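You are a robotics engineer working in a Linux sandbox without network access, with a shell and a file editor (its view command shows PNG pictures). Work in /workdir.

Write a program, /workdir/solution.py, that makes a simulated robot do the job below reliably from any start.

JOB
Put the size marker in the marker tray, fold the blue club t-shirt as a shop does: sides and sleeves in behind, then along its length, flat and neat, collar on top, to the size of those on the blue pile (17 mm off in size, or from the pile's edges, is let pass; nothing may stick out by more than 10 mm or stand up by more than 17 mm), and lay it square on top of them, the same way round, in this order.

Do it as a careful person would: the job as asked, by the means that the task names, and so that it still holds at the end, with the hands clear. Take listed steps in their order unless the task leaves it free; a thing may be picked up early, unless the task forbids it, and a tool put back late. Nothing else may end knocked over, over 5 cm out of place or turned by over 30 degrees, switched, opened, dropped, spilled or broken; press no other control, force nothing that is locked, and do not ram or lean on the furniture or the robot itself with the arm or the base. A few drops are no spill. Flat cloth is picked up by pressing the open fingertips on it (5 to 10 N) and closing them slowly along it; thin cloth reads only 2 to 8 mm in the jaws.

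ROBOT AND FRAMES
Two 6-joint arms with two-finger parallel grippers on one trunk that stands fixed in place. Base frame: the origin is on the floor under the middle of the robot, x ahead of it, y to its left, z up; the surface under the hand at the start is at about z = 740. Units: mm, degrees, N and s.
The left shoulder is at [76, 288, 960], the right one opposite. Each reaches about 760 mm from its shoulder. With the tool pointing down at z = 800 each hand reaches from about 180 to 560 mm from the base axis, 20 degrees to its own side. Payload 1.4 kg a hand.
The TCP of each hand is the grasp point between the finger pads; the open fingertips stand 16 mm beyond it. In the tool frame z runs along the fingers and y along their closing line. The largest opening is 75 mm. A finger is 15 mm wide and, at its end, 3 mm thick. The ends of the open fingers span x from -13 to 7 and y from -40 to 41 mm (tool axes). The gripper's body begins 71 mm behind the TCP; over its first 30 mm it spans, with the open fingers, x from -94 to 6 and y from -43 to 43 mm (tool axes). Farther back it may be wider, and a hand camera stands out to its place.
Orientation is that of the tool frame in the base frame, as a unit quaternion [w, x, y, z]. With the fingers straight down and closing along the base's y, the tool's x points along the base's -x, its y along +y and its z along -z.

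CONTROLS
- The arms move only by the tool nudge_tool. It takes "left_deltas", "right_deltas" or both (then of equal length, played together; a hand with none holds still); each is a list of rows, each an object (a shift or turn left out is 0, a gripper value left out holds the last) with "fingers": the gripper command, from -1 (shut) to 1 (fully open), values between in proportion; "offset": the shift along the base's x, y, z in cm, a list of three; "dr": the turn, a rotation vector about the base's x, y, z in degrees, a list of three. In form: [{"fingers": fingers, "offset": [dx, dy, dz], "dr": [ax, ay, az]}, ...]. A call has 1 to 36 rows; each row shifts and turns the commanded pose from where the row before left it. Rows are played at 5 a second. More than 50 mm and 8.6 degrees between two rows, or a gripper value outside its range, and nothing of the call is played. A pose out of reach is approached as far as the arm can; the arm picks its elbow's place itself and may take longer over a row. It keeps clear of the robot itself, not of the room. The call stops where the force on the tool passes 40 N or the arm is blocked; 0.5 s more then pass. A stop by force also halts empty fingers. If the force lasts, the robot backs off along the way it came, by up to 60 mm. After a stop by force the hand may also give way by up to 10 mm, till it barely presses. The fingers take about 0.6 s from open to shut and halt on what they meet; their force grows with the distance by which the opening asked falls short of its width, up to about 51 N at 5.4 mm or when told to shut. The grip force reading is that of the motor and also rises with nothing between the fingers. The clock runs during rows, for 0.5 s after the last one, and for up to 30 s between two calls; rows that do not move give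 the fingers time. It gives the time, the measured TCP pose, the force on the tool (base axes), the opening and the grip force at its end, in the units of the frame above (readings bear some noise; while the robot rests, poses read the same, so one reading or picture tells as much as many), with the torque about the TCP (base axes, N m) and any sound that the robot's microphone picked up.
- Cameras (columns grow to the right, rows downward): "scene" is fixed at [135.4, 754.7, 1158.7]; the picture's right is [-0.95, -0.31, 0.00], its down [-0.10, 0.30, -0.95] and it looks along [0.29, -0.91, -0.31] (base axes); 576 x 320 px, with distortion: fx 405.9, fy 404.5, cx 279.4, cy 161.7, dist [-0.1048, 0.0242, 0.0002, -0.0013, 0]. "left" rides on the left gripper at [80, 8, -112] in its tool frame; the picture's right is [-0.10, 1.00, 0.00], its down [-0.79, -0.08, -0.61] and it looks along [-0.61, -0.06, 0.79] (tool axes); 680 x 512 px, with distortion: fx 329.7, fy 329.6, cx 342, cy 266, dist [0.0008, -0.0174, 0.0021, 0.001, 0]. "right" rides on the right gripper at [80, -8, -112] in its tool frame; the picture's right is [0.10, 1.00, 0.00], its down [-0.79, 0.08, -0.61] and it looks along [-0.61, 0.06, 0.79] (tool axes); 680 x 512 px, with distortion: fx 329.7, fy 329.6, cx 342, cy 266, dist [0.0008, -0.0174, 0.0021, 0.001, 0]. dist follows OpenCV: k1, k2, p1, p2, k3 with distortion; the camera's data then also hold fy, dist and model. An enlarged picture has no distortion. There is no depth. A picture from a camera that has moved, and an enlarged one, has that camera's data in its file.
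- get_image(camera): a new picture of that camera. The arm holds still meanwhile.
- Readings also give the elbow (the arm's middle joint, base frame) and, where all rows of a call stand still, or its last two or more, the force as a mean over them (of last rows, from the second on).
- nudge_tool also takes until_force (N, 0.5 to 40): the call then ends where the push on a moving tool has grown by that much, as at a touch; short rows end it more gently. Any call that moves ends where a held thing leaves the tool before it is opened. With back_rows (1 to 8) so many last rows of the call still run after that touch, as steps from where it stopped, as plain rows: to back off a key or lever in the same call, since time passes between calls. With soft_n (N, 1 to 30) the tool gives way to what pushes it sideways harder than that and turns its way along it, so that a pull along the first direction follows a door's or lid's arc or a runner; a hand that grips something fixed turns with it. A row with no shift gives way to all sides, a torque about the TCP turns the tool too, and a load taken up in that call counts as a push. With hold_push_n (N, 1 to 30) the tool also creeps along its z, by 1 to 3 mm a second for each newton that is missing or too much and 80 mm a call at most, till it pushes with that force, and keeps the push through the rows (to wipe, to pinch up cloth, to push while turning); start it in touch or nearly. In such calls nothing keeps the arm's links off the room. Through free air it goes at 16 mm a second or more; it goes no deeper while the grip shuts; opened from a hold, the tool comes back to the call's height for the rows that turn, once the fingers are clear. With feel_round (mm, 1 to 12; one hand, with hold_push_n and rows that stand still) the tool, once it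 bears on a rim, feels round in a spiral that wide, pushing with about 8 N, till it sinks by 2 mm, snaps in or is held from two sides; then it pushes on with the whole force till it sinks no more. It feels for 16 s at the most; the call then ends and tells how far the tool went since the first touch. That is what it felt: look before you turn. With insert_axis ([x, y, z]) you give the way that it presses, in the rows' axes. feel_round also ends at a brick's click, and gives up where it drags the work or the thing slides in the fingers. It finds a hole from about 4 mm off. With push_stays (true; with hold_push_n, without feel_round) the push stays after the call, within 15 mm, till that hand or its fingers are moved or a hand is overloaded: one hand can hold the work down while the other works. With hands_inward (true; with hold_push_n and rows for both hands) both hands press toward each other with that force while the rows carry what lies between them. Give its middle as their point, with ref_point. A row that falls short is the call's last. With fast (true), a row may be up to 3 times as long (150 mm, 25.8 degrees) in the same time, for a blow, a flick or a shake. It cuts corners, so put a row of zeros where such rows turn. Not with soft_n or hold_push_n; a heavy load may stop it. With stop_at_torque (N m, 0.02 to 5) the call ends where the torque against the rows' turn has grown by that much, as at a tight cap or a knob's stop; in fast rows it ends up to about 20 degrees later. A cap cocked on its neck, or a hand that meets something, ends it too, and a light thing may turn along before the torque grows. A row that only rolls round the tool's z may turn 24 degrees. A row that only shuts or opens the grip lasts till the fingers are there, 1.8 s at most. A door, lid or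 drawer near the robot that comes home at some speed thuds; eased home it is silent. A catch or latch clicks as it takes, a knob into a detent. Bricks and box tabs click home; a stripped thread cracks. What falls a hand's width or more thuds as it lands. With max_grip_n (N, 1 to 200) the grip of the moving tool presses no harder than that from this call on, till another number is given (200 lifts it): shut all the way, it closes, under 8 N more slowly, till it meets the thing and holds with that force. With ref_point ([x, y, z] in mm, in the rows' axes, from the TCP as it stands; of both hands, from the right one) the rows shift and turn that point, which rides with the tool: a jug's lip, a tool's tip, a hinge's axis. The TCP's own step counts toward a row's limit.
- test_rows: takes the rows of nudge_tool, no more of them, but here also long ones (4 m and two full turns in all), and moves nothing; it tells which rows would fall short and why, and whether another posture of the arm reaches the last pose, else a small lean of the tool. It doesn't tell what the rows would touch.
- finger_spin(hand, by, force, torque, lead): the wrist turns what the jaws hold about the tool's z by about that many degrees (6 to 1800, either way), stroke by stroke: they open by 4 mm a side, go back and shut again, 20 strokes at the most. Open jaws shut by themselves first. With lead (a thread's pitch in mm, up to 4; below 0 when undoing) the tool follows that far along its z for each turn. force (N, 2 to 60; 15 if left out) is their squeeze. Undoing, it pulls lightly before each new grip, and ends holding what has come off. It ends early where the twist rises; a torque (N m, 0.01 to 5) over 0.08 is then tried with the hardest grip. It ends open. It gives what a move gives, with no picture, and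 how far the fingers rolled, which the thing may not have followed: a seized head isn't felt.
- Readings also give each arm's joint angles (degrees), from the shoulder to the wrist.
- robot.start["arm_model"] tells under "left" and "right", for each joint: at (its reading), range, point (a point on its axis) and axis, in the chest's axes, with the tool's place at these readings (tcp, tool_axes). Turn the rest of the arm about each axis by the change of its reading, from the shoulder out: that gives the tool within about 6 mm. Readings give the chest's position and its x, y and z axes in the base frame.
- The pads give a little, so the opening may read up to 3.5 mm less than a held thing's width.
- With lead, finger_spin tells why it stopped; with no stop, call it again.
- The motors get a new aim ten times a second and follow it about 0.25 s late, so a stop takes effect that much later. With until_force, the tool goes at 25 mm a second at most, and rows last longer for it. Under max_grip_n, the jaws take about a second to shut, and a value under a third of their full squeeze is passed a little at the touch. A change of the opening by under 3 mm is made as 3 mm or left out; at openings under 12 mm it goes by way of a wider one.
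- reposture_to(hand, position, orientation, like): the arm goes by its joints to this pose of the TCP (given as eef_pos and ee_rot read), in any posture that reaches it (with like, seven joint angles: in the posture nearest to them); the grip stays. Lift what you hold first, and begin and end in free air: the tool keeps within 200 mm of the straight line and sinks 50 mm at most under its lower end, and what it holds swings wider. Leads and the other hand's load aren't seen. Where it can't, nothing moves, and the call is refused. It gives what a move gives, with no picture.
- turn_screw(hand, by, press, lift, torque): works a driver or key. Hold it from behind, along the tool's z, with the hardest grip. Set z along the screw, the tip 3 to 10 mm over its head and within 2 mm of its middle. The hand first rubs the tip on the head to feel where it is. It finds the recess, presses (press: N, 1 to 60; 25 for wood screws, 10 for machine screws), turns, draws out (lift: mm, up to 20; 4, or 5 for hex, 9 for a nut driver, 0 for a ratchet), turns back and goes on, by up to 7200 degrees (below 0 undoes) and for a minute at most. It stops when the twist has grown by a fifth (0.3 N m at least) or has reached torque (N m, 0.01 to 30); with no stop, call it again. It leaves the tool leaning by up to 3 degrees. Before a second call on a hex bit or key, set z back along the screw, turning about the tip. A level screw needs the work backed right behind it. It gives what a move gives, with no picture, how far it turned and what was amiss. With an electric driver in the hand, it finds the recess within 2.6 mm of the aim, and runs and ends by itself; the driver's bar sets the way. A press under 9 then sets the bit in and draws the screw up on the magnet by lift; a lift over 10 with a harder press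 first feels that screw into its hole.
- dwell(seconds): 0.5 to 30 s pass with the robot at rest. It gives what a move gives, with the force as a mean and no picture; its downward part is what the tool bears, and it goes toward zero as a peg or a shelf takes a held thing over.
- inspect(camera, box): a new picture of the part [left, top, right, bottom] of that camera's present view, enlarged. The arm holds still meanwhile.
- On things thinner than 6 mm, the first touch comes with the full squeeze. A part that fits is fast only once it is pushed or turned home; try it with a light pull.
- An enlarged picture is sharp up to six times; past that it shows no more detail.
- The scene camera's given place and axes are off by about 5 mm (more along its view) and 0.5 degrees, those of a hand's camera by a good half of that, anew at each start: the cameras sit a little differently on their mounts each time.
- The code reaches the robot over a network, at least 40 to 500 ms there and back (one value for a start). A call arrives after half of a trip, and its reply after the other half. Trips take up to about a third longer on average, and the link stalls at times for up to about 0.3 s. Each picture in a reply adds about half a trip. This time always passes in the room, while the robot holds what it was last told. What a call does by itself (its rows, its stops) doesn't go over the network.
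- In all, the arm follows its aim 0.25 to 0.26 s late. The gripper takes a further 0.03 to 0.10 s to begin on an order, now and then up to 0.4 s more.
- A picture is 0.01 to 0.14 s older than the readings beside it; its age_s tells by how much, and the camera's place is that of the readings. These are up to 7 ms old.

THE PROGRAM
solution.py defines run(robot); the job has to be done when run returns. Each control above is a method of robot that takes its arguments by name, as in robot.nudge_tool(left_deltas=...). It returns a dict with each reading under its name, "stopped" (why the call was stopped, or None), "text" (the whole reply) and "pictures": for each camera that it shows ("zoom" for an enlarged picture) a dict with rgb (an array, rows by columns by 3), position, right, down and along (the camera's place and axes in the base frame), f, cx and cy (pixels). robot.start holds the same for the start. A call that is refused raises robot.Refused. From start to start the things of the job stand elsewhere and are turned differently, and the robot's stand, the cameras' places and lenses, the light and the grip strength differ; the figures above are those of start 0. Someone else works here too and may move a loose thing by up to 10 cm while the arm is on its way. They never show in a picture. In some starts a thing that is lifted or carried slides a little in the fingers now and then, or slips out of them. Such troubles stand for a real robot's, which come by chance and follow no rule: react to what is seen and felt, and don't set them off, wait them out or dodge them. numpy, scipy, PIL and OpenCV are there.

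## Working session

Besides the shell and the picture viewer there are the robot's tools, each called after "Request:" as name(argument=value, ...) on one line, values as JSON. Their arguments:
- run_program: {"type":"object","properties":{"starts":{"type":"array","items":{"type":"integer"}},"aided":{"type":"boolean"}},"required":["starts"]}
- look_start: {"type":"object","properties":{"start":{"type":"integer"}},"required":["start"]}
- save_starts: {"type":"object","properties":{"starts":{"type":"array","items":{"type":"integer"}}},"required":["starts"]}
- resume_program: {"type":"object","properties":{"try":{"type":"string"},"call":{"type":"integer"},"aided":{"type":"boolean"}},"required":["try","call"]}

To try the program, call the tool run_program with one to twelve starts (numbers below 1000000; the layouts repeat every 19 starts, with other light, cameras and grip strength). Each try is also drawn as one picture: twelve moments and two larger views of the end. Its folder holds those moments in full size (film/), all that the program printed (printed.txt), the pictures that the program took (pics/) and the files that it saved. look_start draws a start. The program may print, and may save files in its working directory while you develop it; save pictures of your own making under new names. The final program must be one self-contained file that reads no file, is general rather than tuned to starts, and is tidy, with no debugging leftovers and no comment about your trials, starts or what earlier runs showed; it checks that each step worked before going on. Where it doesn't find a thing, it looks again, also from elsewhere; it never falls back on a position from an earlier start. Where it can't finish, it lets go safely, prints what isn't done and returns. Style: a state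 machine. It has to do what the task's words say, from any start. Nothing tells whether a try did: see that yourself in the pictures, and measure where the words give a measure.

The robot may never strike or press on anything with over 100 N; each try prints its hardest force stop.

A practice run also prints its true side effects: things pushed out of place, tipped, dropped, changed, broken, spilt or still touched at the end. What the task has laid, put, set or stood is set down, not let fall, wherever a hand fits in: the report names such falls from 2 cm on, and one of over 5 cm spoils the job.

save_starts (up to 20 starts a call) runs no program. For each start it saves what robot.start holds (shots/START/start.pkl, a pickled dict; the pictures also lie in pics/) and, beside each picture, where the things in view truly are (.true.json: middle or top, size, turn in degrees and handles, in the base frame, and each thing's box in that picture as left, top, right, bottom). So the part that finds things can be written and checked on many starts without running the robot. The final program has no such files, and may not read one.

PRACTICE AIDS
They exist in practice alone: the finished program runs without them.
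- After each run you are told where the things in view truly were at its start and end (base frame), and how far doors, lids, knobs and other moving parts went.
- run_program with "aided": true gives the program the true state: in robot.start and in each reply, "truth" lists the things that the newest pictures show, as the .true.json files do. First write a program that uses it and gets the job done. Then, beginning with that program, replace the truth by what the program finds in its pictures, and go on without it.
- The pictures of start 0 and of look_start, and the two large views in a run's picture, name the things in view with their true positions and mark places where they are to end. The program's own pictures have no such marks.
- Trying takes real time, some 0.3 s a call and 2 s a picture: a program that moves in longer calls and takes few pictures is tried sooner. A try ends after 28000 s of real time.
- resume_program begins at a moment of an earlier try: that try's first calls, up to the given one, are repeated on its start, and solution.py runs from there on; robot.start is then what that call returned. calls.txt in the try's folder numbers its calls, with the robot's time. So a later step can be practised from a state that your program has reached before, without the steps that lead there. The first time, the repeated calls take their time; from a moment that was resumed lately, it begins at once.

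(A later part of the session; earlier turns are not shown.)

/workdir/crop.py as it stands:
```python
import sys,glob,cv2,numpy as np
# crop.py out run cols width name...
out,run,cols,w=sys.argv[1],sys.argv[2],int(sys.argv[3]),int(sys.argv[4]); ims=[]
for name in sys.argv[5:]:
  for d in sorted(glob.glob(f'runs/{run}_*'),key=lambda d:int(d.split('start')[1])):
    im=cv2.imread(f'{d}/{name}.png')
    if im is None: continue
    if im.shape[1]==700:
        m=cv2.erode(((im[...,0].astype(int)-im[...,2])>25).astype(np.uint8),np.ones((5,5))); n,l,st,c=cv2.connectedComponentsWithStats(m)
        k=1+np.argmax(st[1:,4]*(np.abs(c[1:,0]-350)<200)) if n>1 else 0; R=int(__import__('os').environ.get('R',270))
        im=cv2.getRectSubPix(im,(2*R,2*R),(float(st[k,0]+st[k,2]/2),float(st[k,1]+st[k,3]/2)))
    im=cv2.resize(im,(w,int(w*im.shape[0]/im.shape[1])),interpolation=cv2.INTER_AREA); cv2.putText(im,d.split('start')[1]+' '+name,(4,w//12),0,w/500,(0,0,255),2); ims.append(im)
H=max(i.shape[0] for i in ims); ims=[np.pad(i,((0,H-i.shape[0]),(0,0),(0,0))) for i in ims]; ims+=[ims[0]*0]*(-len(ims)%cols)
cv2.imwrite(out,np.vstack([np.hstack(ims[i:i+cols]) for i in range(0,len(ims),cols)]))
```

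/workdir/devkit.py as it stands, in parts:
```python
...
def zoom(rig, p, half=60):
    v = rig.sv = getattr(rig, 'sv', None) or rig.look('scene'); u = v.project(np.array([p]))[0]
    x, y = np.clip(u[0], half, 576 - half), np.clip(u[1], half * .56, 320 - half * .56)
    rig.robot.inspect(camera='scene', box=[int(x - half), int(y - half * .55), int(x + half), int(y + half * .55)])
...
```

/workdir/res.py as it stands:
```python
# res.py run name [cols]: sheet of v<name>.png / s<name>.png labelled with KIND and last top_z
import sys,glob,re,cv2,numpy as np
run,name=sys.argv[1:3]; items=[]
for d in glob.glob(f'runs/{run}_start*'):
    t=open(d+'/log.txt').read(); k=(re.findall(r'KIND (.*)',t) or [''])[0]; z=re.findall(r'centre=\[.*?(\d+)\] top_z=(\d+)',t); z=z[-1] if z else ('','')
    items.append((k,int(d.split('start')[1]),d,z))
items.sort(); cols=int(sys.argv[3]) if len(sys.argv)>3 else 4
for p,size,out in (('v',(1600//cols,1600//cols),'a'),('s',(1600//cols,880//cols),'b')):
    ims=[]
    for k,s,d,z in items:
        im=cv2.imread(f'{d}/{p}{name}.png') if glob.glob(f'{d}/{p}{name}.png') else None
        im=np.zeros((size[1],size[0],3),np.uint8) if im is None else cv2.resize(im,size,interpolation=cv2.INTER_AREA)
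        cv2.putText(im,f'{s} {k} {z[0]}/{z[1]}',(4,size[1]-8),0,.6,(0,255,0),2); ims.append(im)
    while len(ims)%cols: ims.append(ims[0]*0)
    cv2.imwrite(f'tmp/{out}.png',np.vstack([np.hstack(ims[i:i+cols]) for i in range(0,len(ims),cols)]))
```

Request:
run_program(starts=[0,2,3,4,7,9,17,18], aided=true)

```text
start 0: the program ran to its end; ended at 186 s after 91 calls; force stops 0; side effects: none; picture: runs/022_start0/film.png
truly, at the start (base frame, mm): size marker middle [284.0, -279.0, 812.0], turned -88.0 degrees; tray top [555.0, -275.0, 744.0], turned -90.0 degrees; blue club t-shirt middle [505.0, 131.0, 742.0], its own corners (two of the hem, then the upper outer ends) [[273.0, 297.0, 742.0], [274.0, -36.0, 742.0], [621.0, -121.0, 743.0], [619.0, 384.0, 743.0]], the middle of its top edge [708.0, 132.0, 742.0], 100% lying open; folded club t-shirt middle [330.0, -278.0, 792.0], turned -88.0 degrees; folded club t-shirt middle [337.0, -271.0, 771.0], turned -87.0 degrees; folded club t-shirt middle [331.0, -279.0, 750.0], turned -90.0 degrees; marker tray middle [555.0, -275.0, 748.0], turned -90.0 degrees
truly, at the end (base frame, mm): size marker middle [557.0, -274.0, 754.0], turned 179.0 degrees; tray top [555.0, -275.0, 744.0], turned -90.0 degrees; blue club t-shirt middle [307.0, -243.0, 805.0], its own corners (two of the hem, then the upper outer ends) [[213.0, -40.0, 742.0], [340.0, -170.0, 742.0], [366.0, -374.0, 796.0], [307.0, -270.0, 804.0]], the middle of its top edge [425.0, -281.0, 804.0], 36% lying open; folded club t-shirt middle [331.0, -278.0, 792.0], turned -88.0 degrees; folded club t-shirt middle [338.0, -271.0, 771.0], turned -87.0 degrees; folded club t-shirt middle [332.0, -279.0, 750.0], turned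 -90.0 degrees; marker tray middle [555.0, -275.0, 748.0], turned -90.0 degrees

start 2: the program ran to its end; ended at 178 s after 90 calls; force stops 0; side effects: none; picture: runs/022_start2/film.png
truly, at the start (base frame, mm): size marker middle [253.0, -257.0, 812.0], turned -92.0 degrees; tray top [505.0, -275.0, 744.0], turned -90.0 degrees; blue club t-shirt middle [412.0, 132.0, 742.0], its own corners (two of the hem, then the upper outer ends) [[180.0, 298.0, 742.0], [181.0, -35.0, 742.0], [528.0, -120.0, 743.0], [526.0, 385.0, 743.0]], the middle of its top edge [615.0, 133.0, 742.0], 100% lying open; folded club t-shirt middle [299.0, -260.0, 792.0], turned -92.0 degrees; folded club t-shirt middle [304.0, -256.0, 771.0], turned -91.0 degrees; folded club t-shirt middle [298.0, -264.0, 750.0], turned -94.0 degrees; marker tray middle [505.0, -275.0, 748.0], turned -90.0 degrees
truly, at the end (base frame, mm): size marker middle [507.0, -275.0, 754.0], turned -180.0 degrees; tray top [505.0, -275.0, 744.0], turned -90.0 degrees; blue club t-shirt middle [294.0, -194.0, 800.0], its own corners (two of the hem, then the upper outer ends) [[215.0, 32.0, 742.0], [377.0, -150.0, 742.0], [297.0, -269.0, 816.0], [279.0, -232.0, 830.0]], the middle of its top edge [361.0, -264.0, 804.0], 36% lying open; folded club t-shirt middle [299.0, -260.0, 792.0], turned -92.0 degrees; folded club t-shirt middle [304.0, -256.0, 771.0], turned -91.0 degrees; folded club t-shirt middle [298.0, -264.0, 750.0], turned -94.0 degrees; marker tray middle [505.0, -275.0, 748.0], turned -90.0 degrees

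start 3: the program ran to its end; ended at 179 s after 91 calls; force stops 0; side effects: none; picture: runs/022_start3/film.png
truly, at the start (base frame, mm): size marker middle [292.0, -254.0, 812.0], turned -92.0 degrees; tray top [555.0, -325.0, 744.0], turned -90.0 degrees; blue club t-shirt middle [484.0, 123.0, 742.0], its own corners (two of the hem, then the upper outer ends) [[275.0, 318.0, 742.0], [234.0, -13.0, 742.0], [566.0, -141.0, 743.0], [629.0, 359.0, 743.0]], the middle of its top edge [685.0, 98.0, 742.0], 100% lying open; folded club t-shirt middle [337.0, -256.0, 792.0], turned -92.0 degrees; folded club t-shirt middle [343.0, -252.0, 771.0], turned -90.0 degrees; folded club t-shirt middle [337.0, -260.0, 750.0], turned -93.0 degrees; marker tray middle [555.0, -325.0, 748.0], turned -90.0 degrees
truly, at the end (base frame, mm): size marker middle [556.0, -322.0, 754.0], turned -179.0 degrees; tray top [555.0, -325.0, 744.0], turned -90.0 degrees; blue club t-shirt middle [305.0, -202.0, 797.0], its own corners (two of the hem, then the upper outer ends) [[209.0, -25.0, 744.0], [357.0, -126.0, 742.0], [257.0, -352.0, 747.0], [344.0, -181.0, 803.0]], the middle of its top edge [389.0, -264.0, 804.0], 37% lying open; folded club t-shirt middle [339.0, -256.0, 792.0], turned -92.0 degrees; folded club t-shirt middle [344.0, -252.0, 771.0], turned -90.0 degrees; folded club t-shirt middle [338.0, -260.0, 750.0], turned -93.0 degrees; marker tray middle [555.0, -325.0, 748.0], turned -90.0 degrees

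start 4: the program ran to its end; ended at 181 s after 89 calls; force stops 0; side effects: none; picture: runs/022_start4/film.png
truly, at the start (base frame, mm): size marker middle [328.0, -300.0, 812.0], turned -87.0 degrees; tray top [605.0, -375.0, 744.0], turned -90.0 degrees; blue club t-shirt middle [513.0, 96.0, 742.0], its own corners (two of the hem, then the upper outer ends) [[259.0, 225.0, 742.0], [309.0, -104.0, 742.0], [665.0, -136.0, 743.0], [588.0, 363.0, 743.0]], the middle of its top edge [714.0, 127.0, 742.0], 100% lying open; folded club t-shirt middle [373.0, -299.0, 792.0], turned -87.0 degrees; folded club t-shirt middle [381.0, -291.0, 771.0], turned -86.0 degrees; folded club t-shirt middle [376.0, -300.0, 750.0], turned -89.0 degrees; marker tray middle [605.0, -375.0, 748.0], turned -90.0 degrees
truly, at the end (base frame, mm): size marker middle [605.0, -375.0, 754.0], turned 0.0 degrees; tray top [605.0, -375.0, 744.0], turned -90.0 degrees; blue club t-shirt middle [345.0, -252.0, 804.0], its own corners (two of the hem, then the upper outer ends) [[247.0, -88.0, 742.0], [393.0, -180.0, 748.0], [406.0, -310.0, 803.0], [323.0, -265.0, 840.0]], the middle of its top edge [423.0, -297.0, 804.0], 33% lying open; folded club t-shirt middle [373.0, -299.0, 792.0], turned -87.0 degrees; folded club t-shirt middle [381.0, -291.0, 771.0], turned -86.0 degrees; folded club t-shirt middle [376.0, -300.0, 750.0], turned -89.0 degrees; marker tray middle [605.0, -375.0, 748.0], turned -90.0 degrees

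start 7: the program ran to its end; ended at 189 s after 90 calls; force stops 0; side effects: none; picture: runs/022_start7/film.png
truly, at the start (base frame, mm): size marker middle [295.0, -206.0, 812.0], turned -95.0 degrees; tray top [555.0, -325.0, 744.0], turned -90.0 degrees; blue club t-shirt middle [477.0, 132.0, 742.0], its own corners (two of the hem, then the upper outer ends) [[234.0, 281.0, 742.0], [259.0, -51.0, 742.0], [610.0, -111.0, 743.0], [573.0, 393.0, 743.0]], the middle of its top edge [679.0, 148.0, 742.0], 100% lying open; folded club t-shirt middle [340.0, -211.0, 792.0], turned -95.0 degrees; folded club t-shirt middle [346.0, -209.0, 771.0], turned -94.0 degrees; folded club t-shirt middle [340.0, -217.0, 750.0], turned -96.0 degrees; marker tray middle [555.0, -325.0, 748.0], turned -90.0 degrees
truly, at the end (base frame, mm): tray top [555.0, -325.0, 744.0], turned -90.0 degrees; blue club t-shirt middle [316.0, -172.0, 805.0], its own corners (two of the hem, then the upper outer ends) [[254.0, 38.0, 742.0], [331.0, -119.0, 749.0], [355.0, -318.0, 754.0], [304.0, -199.0, 813.0]], the middle of its top edge [407.0, -223.0, 804.0], 34% lying open; folded club t-shirt middle [342.0, -211.0, 792.0], turned -95.0 degrees; folded club t-shirt middle [347.0, -209.0, 771.0], turned -94.0 degrees; folded club t-shirt middle [341.0, -217.0, 750.0], turned -96.0 degrees; marker tray middle [555.0, -325.0, 748.0], turned -90.0 degrees

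start 9: the program ran to its end; ended at 182 s after 91 calls; force stops 0; side effects: none; picture: runs/022_start9/film.png
truly, at the start (base frame, mm): size marker middle [297.0, -262.0, 812.0], turned -86.0 degrees; tray top [555.0, -325.0, 744.0], turned -90.0 degrees; blue club t-shirt middle [500.0, 104.0, 742.0], its own corners (two of the hem, then the upper outer ends) [[292.0, 299.0, 742.0], [249.0, -31.0, 742.0], [581.0, -161.0, 743.0], [647.0, 339.0, 743.0]], the middle of its top edge [701.0, 78.0, 742.0], 100% lying open; folded club t-shirt middle [342.0, -259.0, 792.0], turned -85.0 degrees; folded club t-shirt middle [349.0, -250.0, 771.0], turned -84.0 degrees; folded club t-shirt middle [344.0, -258.0, 750.0], turned -87.0 degrees; marker tray middle [555.0, -325.0, 748.0], turned -90.0 degrees
truly, at the end (base frame, mm): size marker middle [554.0, -323.0, 754.0], turned 180.0 degrees; tray top [555.0, -325.0, 744.0], turned -90.0 degrees; blue club t-shirt middle [311.0, -223.0, 802.0], its own corners (two of the hem, then the upper outer ends) [[260.0, -44.0, 742.0], [361.0, -154.0, 742.0], [268.0, -362.0, 741.0], [302.0, -241.0, 811.0]], the middle of its top edge [405.0, -257.0, 804.0], 37% lying open; folded club t-shirt middle [342.0, -259.0, 792.0], turned -85.0 degrees; folded club t-shirt middle [349.0, -250.0, 771.0], turned -84.0 degrees; folded club t-shirt middle [345.0, -258.0, 750.0], turned -87.0 degrees; marker tray middle [555.0, -325.0, 748.0], turned -90.0 degrees

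start 17: the program ran to its end; ended at 189 s after 90 calls; force stops 0; side effects: none; picture: runs/022_start17/film.png
truly, at the start (base frame, mm): size marker middle [289.0, -290.0, 812.0], turned -82.0 degrees; tray top [555.0, -325.0, 744.0], turned -90.0 degrees; blue club t-shirt middle [470.0, 109.0, 742.0], its own corners (two of the hem, then the upper outer ends) [[211.0, 228.0, 742.0], [274.0, -98.0, 742.0], [631.0, -117.0, 743.0], [534.0, 378.0, 743.0]], the middle of its top edge [669.0, 148.0, 742.0], 100% lying open; folded club t-shirt middle [334.0, -285.0, 792.0], turned -82.0 degrees; folded club t-shirt middle [340.0, -274.0, 771.0], turned -81.0 degrees; folded club t-shirt middle [336.0, -282.0, 750.0], turned -84.0 degrees; marker tray middle [555.0, -325.0, 748.0], turned -90.0 degrees
truly, at the end (base frame, mm): size marker middle [560.0, -325.0, 754.0], turned 0.0 degrees; tray top [555.0, -325.0, 744.0], turned -90.0 degrees; blue club t-shirt middle [299.0, -242.0, 808.0], its own corners (two of the hem, then the upper outer ends) [[234.0, -194.0, 773.0], [278.0, -215.0, 808.0], [374.0, -394.0, 768.0], [266.0, -200.0, 806.0]], the middle of its top edge [424.0, -267.0, 807.0], 31% lying open; folded club t-shirt middle [334.0, -285.0, 792.0], turned -82.0 degrees; folded club t-shirt middle [341.0, -274.0, 771.0], turned -81.0 degrees; folded club t-shirt middle [336.0, -282.0, 750.0], turned -84.0 degrees; marker tray middle [555.0, -325.0, 748.0], turned -90.0 degrees

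start 18: the program ran to its end; ended at 184 s after 89 calls; force stops 0; side effects: none; picture: runs/022_start18/film.png
truly, at the start (base frame, mm): size marker middle [301.0, -294.0, 812.0], turned -78.0 degrees; tray top [555.0, -325.0, 744.0], turned -90.0 degrees; blue club t-shirt middle [471.0, 100.0, 742.0], its own corners (two of the hem, then the upper outer ends) [[226.0, 246.0, 742.0], [255.0, -86.0, 742.0], [608.0, -141.0, 743.0], [563.0, 362.0, 743.0]], the middle of its top edge [673.0, 118.0, 742.0], 100% lying open; folded club t-shirt middle [346.0, -286.0, 792.0], turned -78.0 degrees; folded club t-shirt middle [351.0, -275.0, 771.0], turned -77.0 degrees; folded club t-shirt middle [348.0, -282.0, 750.0], turned -80.0 degrees; marker tray middle [555.0, -325.0, 748.0], turned -90.0 degrees
truly, at the end (base frame, mm): size marker middle [555.0, -325.0, 754.0], turned 0.0 degrees; tray top [555.0, -325.0, 744.0], turned -90.0 degrees; blue club t-shirt middle [349.0, -279.0, 808.0], its own corners (two of the hem, then the upper outer ends) [[422.0, -160.0, 742.0], [419.0, -354.0, 804.0], [354.0, -374.0, 808.0], [343.0, -235.0, 807.0]], the middle of its top edge [433.0, -270.0, 804.0], 31% lying open; folded club t-shirt middle [346.0, -286.0, 792.0], turned -78.0 degrees; folded club t-shirt middle [351.0, -275.0, 771.0], turned -77.0 degrees; folded club t-shirt middle [348.0, -282.0, 750.0], turned -80.0 degrees; marker tray middle [555.0, -325.0, 748.0], turned -90.0 degrees
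```

```bash
cd /workdir && python3 res.py 022 4a && cp tmp/b.png tmp/b1.png && python3 res.py 022 4b && cp tmp/b.png tmp/b2.png && python3 res.py 022 5 && python3 - <<'E'
import cv2,numpy as np
cv2.imwrite('/workdir/tmp/b.png',np.vstack([cv2.imread(f'/workdir/tmp/{n}.png') for n in ('b1','b2','b')]))
E
for s in 0 2 3 4 7 9 17 18; do grep -E "^(KIND|tips|hem|span)" runs/022_start$s/log.txt | tr '\n' ' ' | cut -c1-330; echo; done
```

```text
KIND S85/28/20 span 164.6233695742062 147.61178486253786 tips [-139.9   88.5 -148.9 -102.4  -93.6  -71.  -104.5   30.1] tips [-208.5  125.2 -241.2 -122.4 -356.6  -69.2 -356.4   46.8] hem -120.74780668035737 span 124.4427211024821 

KIND S45/34/30 span 135.98444581030384 109.03445985948986 tips [-130.8  106.9 -112.4  -84.9  -97.1  -26.7  -79.7   22.5] tips [-188.2  138.2 -196.1 -115.9 -351.9  -46.8 -339.1   46.3] hem -99.67234067782113 span 128.3716061946148 

KIND S45/22/22 span 149.12447784852787 132.43243366412838 tips [-135.2  107.7 -142.1 -115.3 -119.5  -35.2  -95.9   50.9] tips [-201.3  118.4 -195.3  -85.6 -361.5  -50.4 -334.    72.8] hem -98.05040204890423 span 125.54056165083266 

KIND S45/34/30 span 131.88036684154704 95.4404957335016 tips [-157.8   76.  -148.4  -74.8 -105.9  -50.1 -110.9   54.3] tips [-194.2   69.1 -211.2  -88.2 -358.7  -57.7 -359.1   58.5] hem -89.16173433167882 span 126.2396190110604 

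KIND S85/28/20 span 153.43361950847543 135.02604525589982 tips [-142.    79.9 -153.4  -94.3  -92.9  -60.4  -93.4   38.6] tips [-200.5  114.  -239.  -123.6 -360.9  -62.4 -364.4   38.6] hem -114.25142320510503 span 122.39786611362257 

KIND S30/22/26 span 143.4340672281981 110.72740256909405 tips [-108.5  103.1 -151.4 -106.7 -107.1  -44.9 -107.9    9.1] tips [-161.5  100.4 -179.5 -116.6 -350.1  -42.8 -354.8   20.2] hem -70.22967593663157 span 123.4125950141375 

KIND S30/22/26 span 136.6509800543996 91.0250770402829 tips [-135.9   89.9 -155.   -86.4 -106.2 -143.4  -91.9   63.2] tips [-178.   137.7 -170.4  -95.8 -340.1 -135.  -336.9   69. ] hem -76.22919305443423 span 126.18525802499083 

KIND S45/22/22 span 149.29193028588517 119.14500966209584 tips [-132.1  110.7 -157.1  -88.   -83.9  -74.4 -107.9   45.7] tips [-193.8  143.4 -166.2  -75.3 -337.7  -75.3 -361.7   57.9] hem -69.47062020282823 span 123.95193862407449 
```

View /workdir/tmp/a.png

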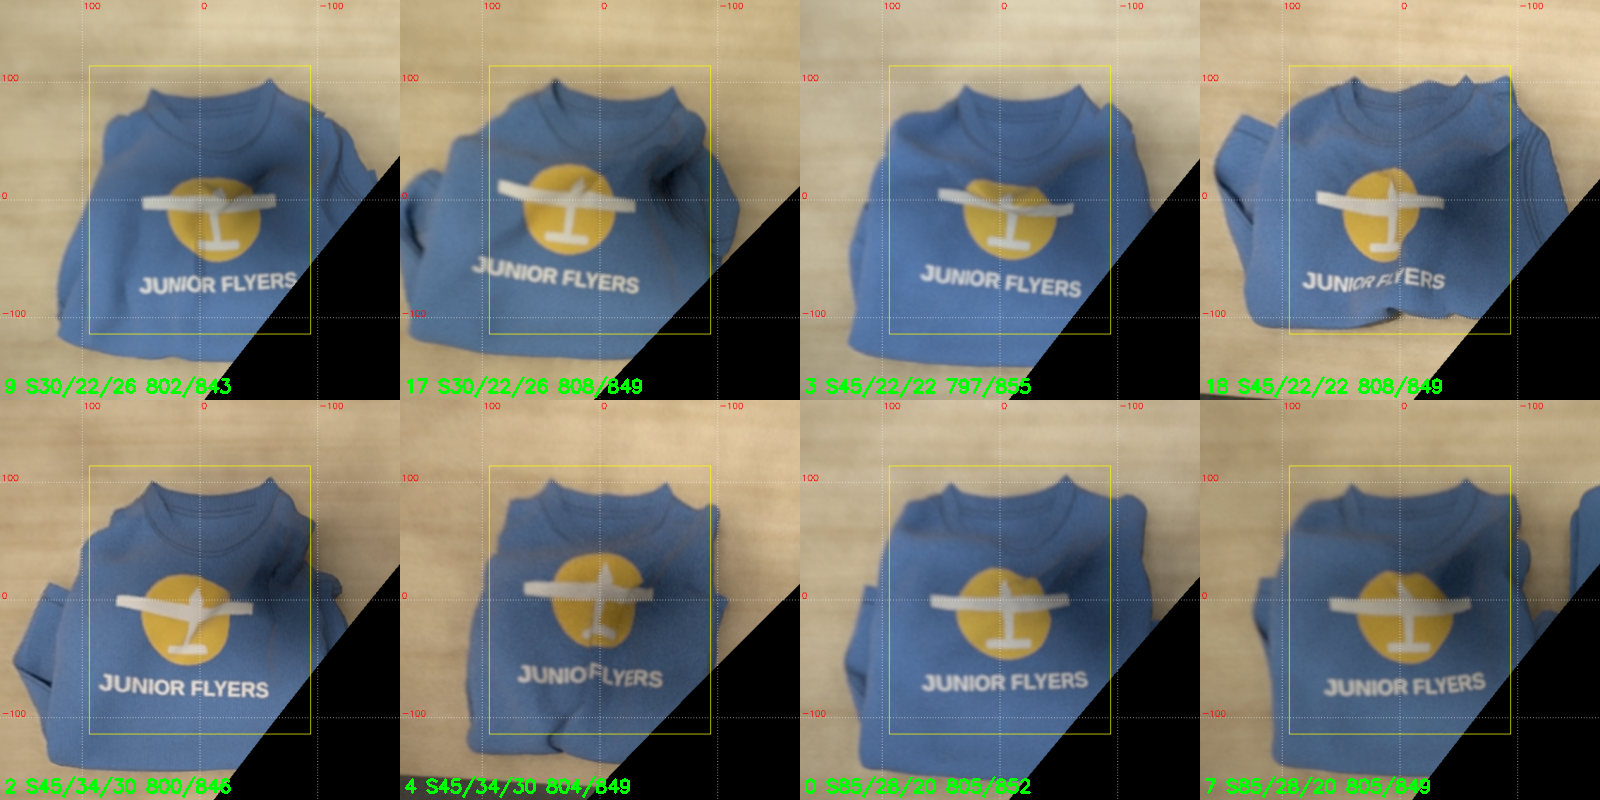

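View /workdir/tmp/b.png

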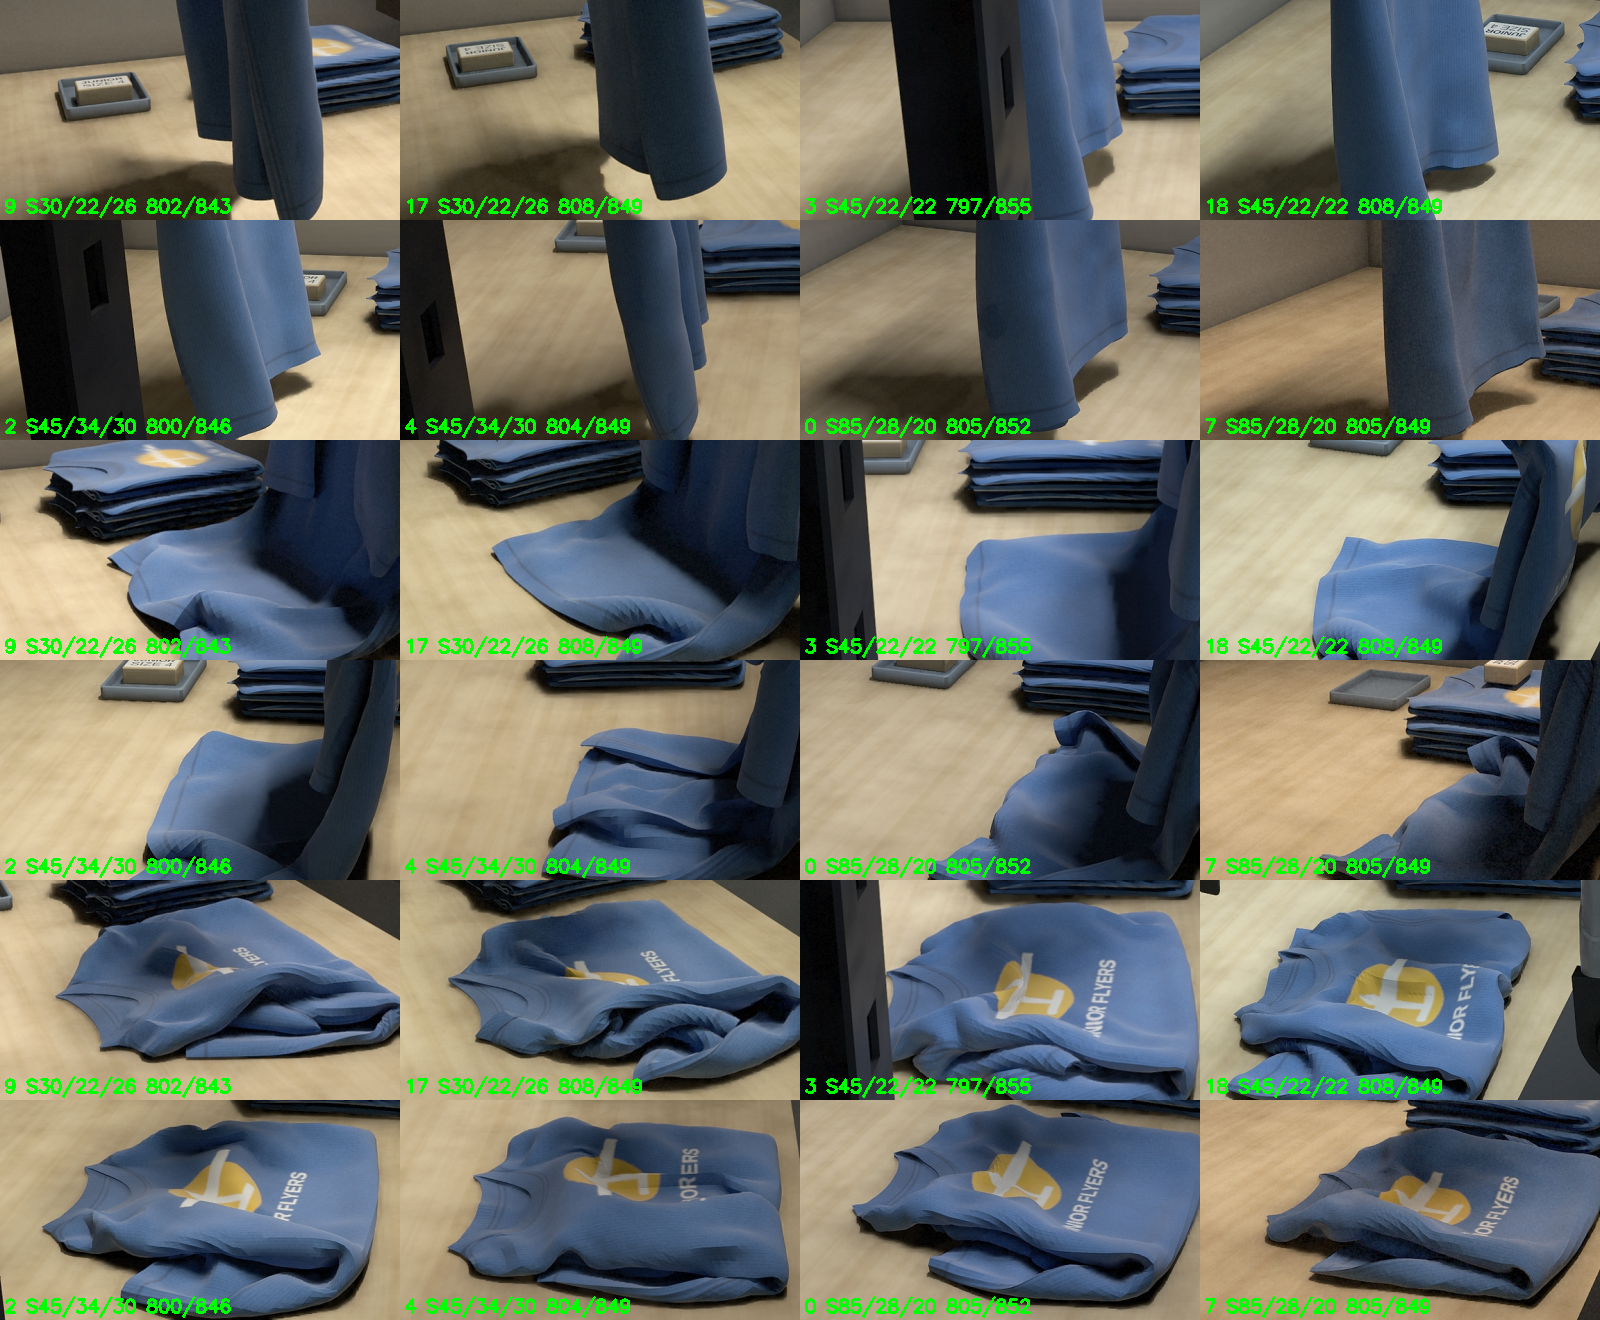

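```bash
cd /workdir
sed -n 12,81p ops3.py; cat e13.py; ls runs | grep -E "^01[45]" | tr '\n' ' '; ls runs/015_start7
```

```text
def grab(rig, shirt, P, w, z=743, push=7, least=1.3):
    W = {h: w for h in P}
    for k in range(2):
        aim(rig, shirt, P, W, z); nip(rig, W, push)
        if min(rig.opening(h) for h in P) > least: return True
        log('MISSED'); go(rig, 'letgo', {h: [lifted(rig.pose(h), z) for z in (6, 10, 14, 30)] for h in P}, openings=W)
    raise Trouble('missed')
def flip(rig, shirt, W, w=36, near=242, far=622, pull=8, SL=186, SH=-214, step=22, kind=0):
    F = shirt.frame.moved((SL + SH) / 2, W); span = SL - SH; h = W + 260
    grab(rig, shirt, line_poses(rig, F, span, 743), w)
    l, r = rig.pose('left').tip, rig.pose('right').tip; F = Frame(*((l + r) / 2)[:2], bearing(l - r)); span = np.linalg.norm(l - r)
    def at(x, z, p=pull): return line_poses(rig, Frame(x, F.y, 87 if z > 200 or x > F.x + 80 else F.yaw), span + p, 743 + z)
    run_ways(rig, 'lift', [at(F.x + 5, 25), at(F.x - 10, 150), at(near + 20, h - 70), at(near, h), at(near, h - 12)], step=step); rig.look('scene')
    first = [[at(near + 30, h - 24), at(near + 130, h - 70)], [at(near + 130, h - 70)], [at(near + 60, h - 34), at(near + 180, h - 90)]][kind]
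    run_ways(rig, 'lay', first + [at(far - 110, 135), at(far - 35, 48, pull / 2), at(far, 14, 0)], step=[20, 40, 20][kind])
    rig.robot.tag = 'open'; rig.play(each(lambda h, m: [{'fingers': finger_command(22)}] * 2))
    run_ways(rig, 'off', [at(far + 4, 34, 0), at(far, 80, 0)], step=15)
    return Shirt(Frame(far - W + 28, F.y, 87).moved(-(SL + SH) / 2), [(-90, W - 14)])
def over(rig, shirt, W, w=30, arc=.75, skew=0, sleeve=(104, 247), hem=(-208, 160), step=14):
    F = shirt.frame; spots = {'left': np.array(sleeve, float), 'right': np.array(hem, float)}; n = toward(90 + skew)[:2]
    def at(a, dz=0, more=0):
        out = {}
        for h, m in zip(HANDS, (1, -1)):
            r = spots[h] @ n - W; p = spots[h] - n * (r * (1 - np.cos(np.radians(a))) + more)
            out[h] = pitched(rig.arms[h], F.at(*p, 743 + dz + arc * r * np.sin(np.radians(a)) + 12 * min(a / 60, 1)), tool_axes(F.yaw - 90 - m * 90), F.yaw - 90)
        return out
    P = grab(rig, shirt, at(0), w)
    run_ways(rig, 'over', [at(a) for a in (20, 45, 70, 95, 120, 145, 165, 180)], step=step); rig.look('scene')
    rig.robot.tag = 'open'; rig.play(each(lambda h, m: [{'fingers': finger_command(22)}] * 2))
    run_ways(rig, 'off', [at(180, 8, 16), at(180, 70, 20)], step=15)
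    return Shirt(F, list(shirt.folds) + [(90 + skew, W - 4)])
def vee(rig, F, half, z, leans=(30, 16), least=0):
    return each(lambda h, m: on_table(pitched(rig.arms[h], F.at(0, m * half, z), tool_axes(F.yaw - m * 90, leans[m < 0], F.yaw - m * 90), F.yaw, least)))
def true_shirt(rig):
    rig.look('scene'); o = rig.robot.seen['blue club t-shirt']; return rig.mine(np.array(o['own_corners'])), rig.mine(np.array(o['neck']))
def roll(rig, shirt, w=36, S=200, inset=22, land=200, pull=5, drag=150, h=205):
    (a1, w1), (a2, w2) = shirt.folds[:2]; F = shirt.frame.moved(S, (w2 - w1) / 2, (a1 + a2) / 2 + 180); half = (w1 + w2) / 2 - inset; D = S + land - drag - 12
    def at(d, z, p=pull): return vee(rig, F.moved(d), half + p / 2, 745 + z)
    grab(rig, shirt, at(0, 0, 0), w, 746)
    run_ways(rig, 'lift', [at(10, 25), at(110, 130), at(150, h), at(150 - drag, h)], step=18); rig.look('scene')
    run_ways(rig, 'lay', [at(D - 150, h - 35), at(D - 50, 80)], step=16); rig.look('left'); rig.look('right')
    hem = F.local(true_shirt(rig)[0][:2]).mean(0); log('hem', hem, D); D = hem[0] - 226 + land
    run_ways(rig, 'lay', [at(D - 12, 40), at(D, 18, 0)], step=12)
    rig.robot.tag = 'open'; rig.play(each(lambda h, m: [{'fingers': finger_command(26)}] * 2))
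    run_ways(rig, 'off', [at(D + 18, 28, 0), at(D + 18, 90, 0)], step=15)
    return Shirt(Frame(*F.moved(D - S + 14)[:2], F.yaw), [(90, (w1 + w2) / 2), (-90, (w1 + w2) / 2), (180, 0)])
def held(rig, F, half, z, pitch, vees, kind):
    out = {}
    for h, m in zip(HANDS, (1, -1)):
        best = (-999, None)
        for more in np.arange(0, 60, 3.):
            v, t = vees[m < 0] + more * (m > 0) * .8, pitch + more * (.35 if m > 0 else 1)
            P = Pose(F.at(0, m * half, z), turn(t * toward(F.yaw - 90)) @ tool_axes(F.yaw + (0 if kind == 'side' else m * 90), v, F.yaw - m * 90)); s = rig.arms[h].solve(P)[1]
            best = max(best, (s, P), key=lambda i: i[0])
            if s > 5: break
        out[h] = best[1]
    return out
def bring(rig, shirt, pile, kind='side', w=30, S=183, out=6, pull=4, vees=(20, 14)):
    (a1, w1), (a2, w2), (a3, w3) = shirt.folds; F = shirt.frame.moved(S, (w1 - w2) / 2, (a1 + a2) / 2); half = (w1 + w2) / 2 + out - w / 2; L = S + w3
    def at(G, d, z, t, v=vees, p=pull): return held(rig, G.moved(d), half + p / 2, z, t, v, kind)
    grab(rig, shirt, at(F, 0, 747, 0, p=0), w, 752); up = (vees[0], 0); end = S - 113
    run_ways(rig, 'lift', [at(F, -5, 780, 5), at(F, -50, 880, 22), at(F, -120, 802 + L + 30, 35)], step=18); rig.look('scene')
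    run_ways(rig, 'over', [at(pile, -122, 802 + L + 30, 35, up), at(pile, -122, 802 + L + 8, 35, up)], step=18); rig.look('scene')
    run_ways(rig, 'lay', [at(pile, -95, 802 + L - 6, 35, up), at(pile, -30, 802 + L - 40, 30, up), at(pile, end - 35, 895, 15, up), at(pile, end - 8, 845, 5, up), at(pile, end, 820, 0, up, 0)], step=14); rig.look('scene')
    rig.robot.tag = 'open'; rig.play(each(lambda h, m: [{'fingers': finger_command(24)}] * 2))
    run_ways(rig, 'off', [at(pile, end, 835, 0, up, 16), at(pile, end, 900, 0, up, 24)], step=15)
def stroke(rig, hand, a, b, push=10, w=0):
    A = rig.arms[hand]; f = bearing(a - A.base); P, Q = A.reaching(a, f, 10), A.reaching(b, f, 10)
    go(rig, 'above', {hand: [lifted(P, 90), lifted(P, 45)]}, openings={hand: w}); go(rig, 'near', {hand: P}, step=12)
    rig.robot.tag = 'stroke'; rig.play({hand: [STILL] * 6 + rig.rows_along({hand: [Q]}, 12)[hand]}, hold_push_n=push); go(rig, 'up', {hand: lifted(rig.pose(hand), 70)})
def run(robot):
    V=variant(); rig=begin(robot); S=calibrated(rig); L=layout(S); edge=TRAYS[L][0]-380; left_edge=TRAYS[L][1]+775; A=rig.arms
    T=shirt_truth(truth(robot.start,'blue club t-shirt'))
    def mine(o): return Frame(*S.world(T.local(o['centre'])),o['yaw']+90+S.yaw-T.yaw)
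    go(rig,'rest',{h:rest_pose(A[h]) for h in HANDS})
    things=robot.start['truth']; pile=mine(max([o for o in things if o['name']=='folded club t-shirt'],key=lambda o:o['centre'][2]))
    goal=Frame(450,min(max(pile.y+95+290,80),left_edge-270),88)
    slide2(rig,S,goal,{'left':np.array((150,100)),'right':np.array((-170,-110))},40,{'left':-40,'right':-20},4,12,8)
    sh=find(rig,Shirt(goal._replace(yaw=83),[]),743,'v1')
    rig.mine=lambda p: S.world(T.local(p))
    sh=flip(rig,sh,104,kind=V%3)
    sh=find(rig,sh,747,'v2')
    sh=over(rig,sh,182+12-sh.folds[0][1],skew=sh.folds[0][0]+90,arc=[.75,.55][V%2])
    sh=find(rig,sh,749,'v3'); zoom(rig,sh.frame.at(0,0),90)
    goal=Frame(max(455,edge+235),30,178)
    slide2(rig,sh.frame,goal,{'left':np.array((150,10)),'right':np.array((-110,45))},40,{'left':-130,'right':-112},4,12,5,748)
    sh=find(rig,Shirt(goal._replace(yaw=173),sh.folds),749,'v4')
    sh=roll(rig,sh)
    c,n=true_shirt(rig); log('neck',sh.frame.local(n)); sh=Shirt(sh.frame.moved(*(sh.frame.local(n)-[211,0])),sh.folds)
    sh=find(rig,sh,756,'v5'); F=sh.frame; zoom(rig,F.at(100,0),55)
    bring(rig,sh,pile,**[dict(),dict(w=40),dict(S=172),dict(w=24,out=4)][V%4])
    go(rig,'rest',{'left':rest_pose(A['left'])}); pile_view(rig,pile,'v6')
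014_start0 014_start12 014_start15 014_start17 014_start3 014_start4 014_start7 014_start9 015_start0 015_start12 015_start17 015_start18 015_start2 015_start3 015_start4 015_start9 ls: cannot access 'runs/015_start7': No such file or directory
```

```bash
cd /workdir && R=290 python3 crop.py tmp/a.png 015 8 240 v2 v3 v4 v5; ls runs/015_start3 runs/015_start3/pics | tr '\n' ' '
```

```text
runs/015_start3: calls.txt film film.png log.txt pics printed.txt solution.py v1.png v2.png v3.png v4.png v5.png v6.png  runs/015_start3/pics: 000_left.json 000_left.png 000_right.json 000_right.png 000_scene.json 000_scene.png 001_scene.json 001_scene.png 012_left.json 012_left.png 013_right.json 013_right.png 015_left.json 015_left.png 016_right.json 016_right.png 024_scene.json 024_scene.png 030_left.json 030_left.png 031_right.json 031_right.png 034_left.json 034_left.png 035_right.json 035_right.png 043_scene.json 043_scene.png 049_left.json 049_left.png 050_right.json 050_right.png 051_scene.json 051_scene.png 052_zoom.json 052_zoom.png 061_left.json 061_left.png 062_right.json 062_right.png 064_left.json 064_left.png 065_right.json 065_right.png 072_left.json 072_left.png 073_right.json 073_right.png 080_scene.json 080_scene.png 082_left.json 082_left.png 083_right.json 083_right.png 084_scene.json 084_scene.png 088_scene.json 088_scene.png 090_left.json 090_left.png 091_right.json 091_right.png 092_zoom.json 092_zoom.png 094_left.json 094_left.png 095_right.json 095_right.png 102_scene.json 102_scene.png 104_scene.json 104_scene.png 106_scene.json 106_scene.png 111_right.json 111_right.png 112_zoom.json 112_zoom.png [ WARN:0@0.415] global loadsave.cpp:275 findDecoder imread_('runs/015_start9/v5.png'): can't open/read file: check file path/integrity
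```

View /workdir/tmp/a.png

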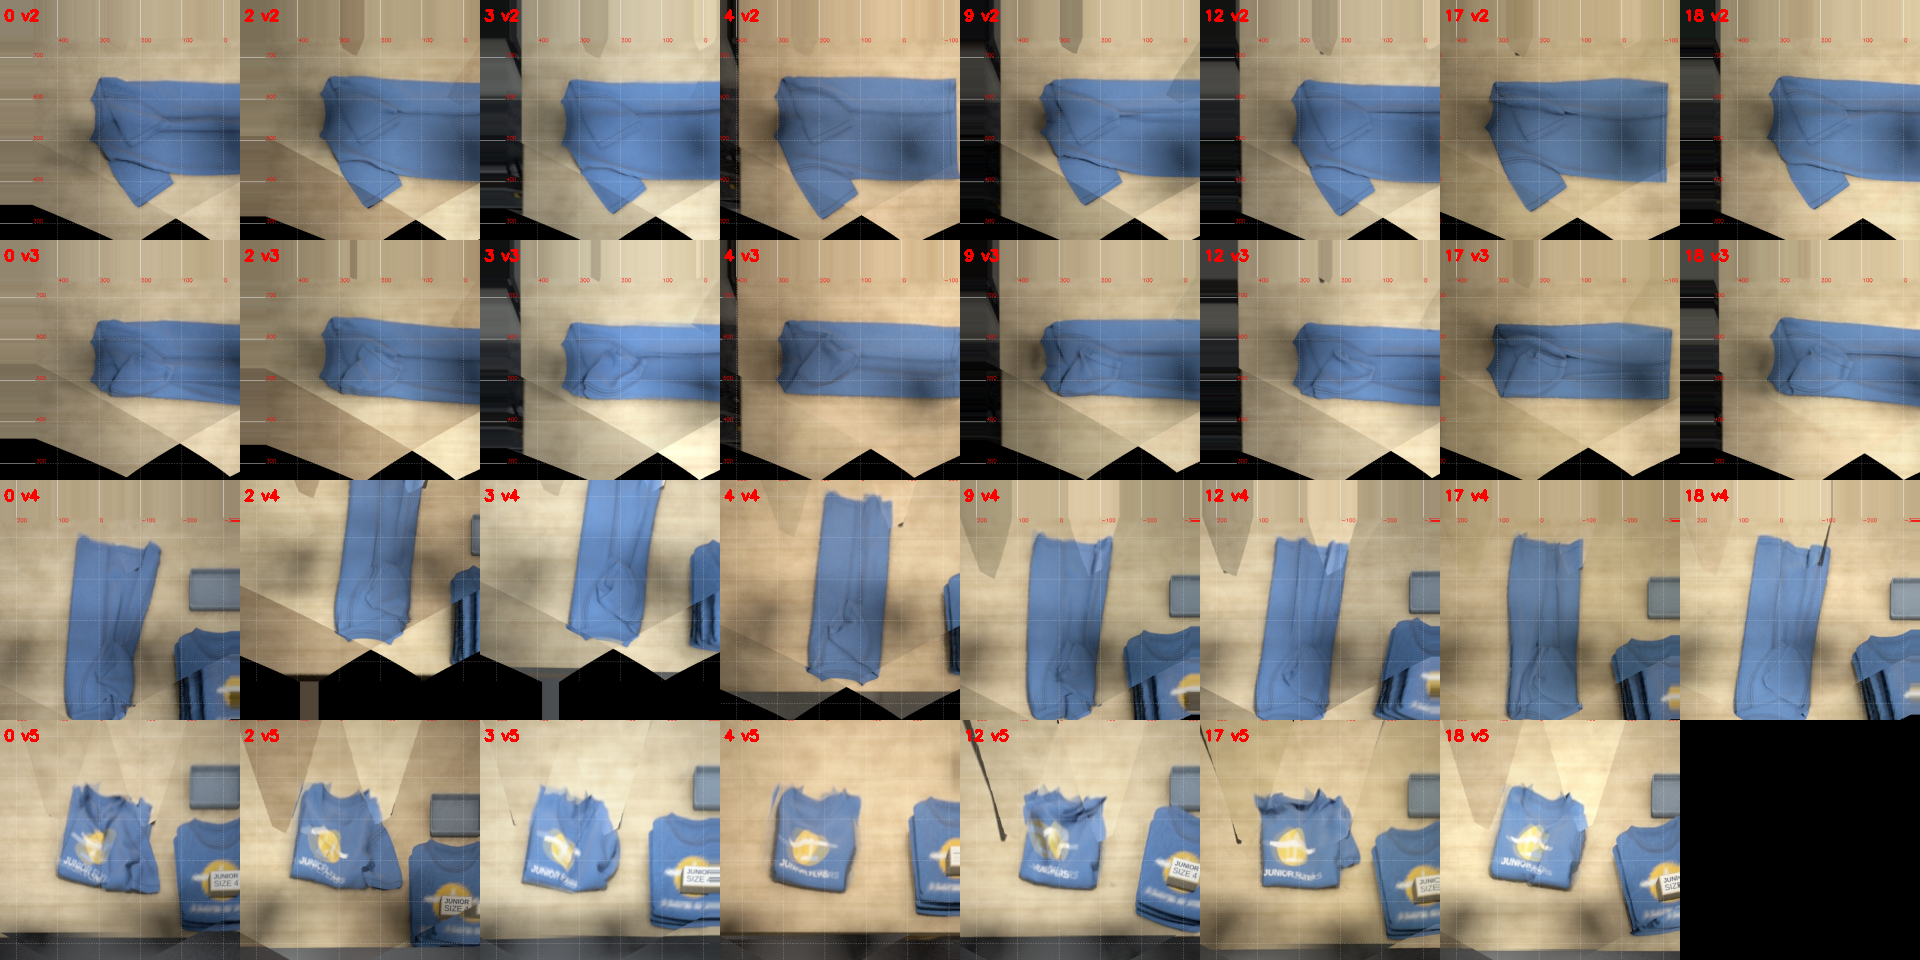

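```bash
cd /workdir && python3 - <<'E'
import cv2,numpy as np,glob
ims=[];zs=[]
for s in (0,2,3,4,9,12,17,18):
    im=cv2.imread(f'runs/015_start{s}/v3.png')[60:330,:560]; ims.append(cv2.resize(im,(480,232)))
    z=cv2.imread(sorted(glob.glob(f'runs/015_start{s}/pics/*zoom.png'))[0]); zs.append(cv2.resize((255*(z/255.)**.7).astype(np.uint8),(480,264),interpolation=cv2.INTER_AREA))
cv2.imwrite('tmp/a.png',np.vstack([np.hstack(ims[:4]),np.hstack(zs[:4]),np.hstack(ims[4:]),np.hstack(zs[4:])]))
E
for s in 0 2 3 4 9 12 17 18; do grep -E "^(VARI|found v[23])" runs/015_start$s/log.txt | tr '\n' ' ' | cut -c1-330; echo; done; grep -B14 "found v3" runs/015_start3/log.txt | cut -c1-220
```

```text
VARIANT 2 found v2 [585.2 104.8  88.7] [-90.8  55.9] off [38.4 -7.   1.7] found v3 [589.  105.7  89.2] [-91.1  49.4  86.4 137.2] off [3.8 0.8 0.5] 

VARIANT 3 found v2 [577.  128.1  86.7] [-89.7  67.7] off [30.3 -0.8 -0.3] found v3 [566.2 124.7  87.4] [-92.7  68.2  88.1 113.4] off [-10.8  -3.4   0.7] 

VARIANT 1 found v2 [570.7 125.7  90.1] [-91.5  70.1] off [23.9 -2.8  3.1] found v3 [559.4 120.7  90.1] [-92.   74.6  87.  105.2] off [-11.3  -5.   -0. ] 

VARIANT 6 found v2 [570.3  84.3  90.5] [-91.  81.] off [ 23.5 -10.2   3.5] found v3 [552.4  79.9  89.6] [-92.1  84.2  89.3  93.3] off [-17.9  -4.4  -0.9] 

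VARIANT 5 found v2 [585.7 127.9  86.6] [-87.8  61.3] off [39.  -5.  -0.4] found v3 [598.1 132.6  88.2] [-89.   46.9  88.8 139.3] off [12.4  4.7  1.6] 

VARIANT 7 found v2 [567.8 101.7  88.8] [-90.4  64.9] off [21.1 -4.5  1.8] found v3 [563.6  96.6  90.7] [-93.5  62.9  85.9 117.3] off [-4.2 -5.1  1.9] 

VARIANT 0 found v2 [577.6 102.2  86.1] [-84.5  66.3] off [ 30.9 -10.3  -0.9] found v3 [581.1 101.3  86.8] [-86.6  51.9  92.9 126.1] off [ 3.5 -0.8  0.7] 

VARIANT 4 found v2 [575.9 108.1  86.1] [-89.6  66.8] off [29.2 -2.3 -0.9] found v3 [564.  104.5  87.3] [-91.8  68.4  87.7 113.8] off [-11.9  -3.6   1.2] 

27 [above] t=54.7 rt=1  | l [335.4 213.8 766.8] F[-1  1  0] w29.8 g0.0 | r [413.4 -88.2 765.7] F[-1  1  1] w30.1 g0.1
28 [near] t=55.8 rt=3  | l [339.5 212.3 746.5] F[0 0 1] w29.8 g0.0 | r [417.4 -83.7 746.4] F[0 1 1] w30.1 g0.1
    aim (array([334.6, 214.1, 743. ]), array([ 4.9, -1.8,  3.5])) (array([413.5, -85.1, 743. ]), array([4. , 1.4, 3.4]))
29 [pinch {'left': 30, 'right': 30} push7 n3 wait6] t=68.2 rt=111  | l [341.9 214.8 736.6] F[-1  0  9] w2.6 g11.1 | r [422.8 -83.1 738.5] F[1 0 8] w3.5 g15.0
   truth centre=[510, 135, 746] top_z=769 own_corners=[[555, -88, 757], [415, -90, 747], [325, 234, 741], [474, 257, 747]] lies_open=0.69 neck=[530, 333, 742]
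30 [over] t=74.5 rt=55  | l [572.1 219.5 755.2] F[-5  2  1] w2.2 g11.5 | r [468.9 -82.2 752. ] F[-3 -2  1] w3.2 g13.9
   truth centre=[528, 133, 749] top_z=777 own_corners=[[545, -89, 757], [460, -86, 760], [549, 233, 756], [473, 256, 745]] lies_open=0.5 neck=[530, 332, 742]
32 [open] t=80.5 rt=44  | l [573.4 219.8 753.3] F[ 1 -1  1] w22.4 g0.0 | r [469.  -82.3 750.4] F[-2 -2  1] w22.1 g0.0
   truth centre=[527, 134, 749] top_z=776 own_corners=[[545, -89, 757], [458, -89, 756], [541, 235, 755], [473, 256, 745]] lies_open=0.51 neck=[529, 332, 742]
33 [off] t=82.7 rt=15  | l [596.6 222.2 819.8] F[ 5 -1  0] w22.4 g0.0 | r [490.5 -83.  820.9] F[ 0  0 -1] w22.1 g0.1
   truth centre=[528, 133, 749] top_z=776 own_corners=[[545, -89, 757], [465, -90, 756], [546, 231, 757], [473, 256, 745]] lies_open=0.51 neck=[529, 332, 742]
34 [look] t=85.5 rt=3  | l [ 410.4  265.9 1023.2] F[ 0  0 -2] w74.6 g0.1 | r [ 379.8  -22.1 1019.7] F[ 1 -1 -1] w74.9 g0.0
    left [542.2 117.5  91. ] [-92.6  86.7  86.7  92.1] 0.85 260
    right [576.5 123.9  89.2] [-91.5  62.5  87.2 118.3] 0.89 305
found v3 [559.4 120.7  90.1] [-92.   74.6  87.  105.2] off [-11.3  -5.   -0. ]
```

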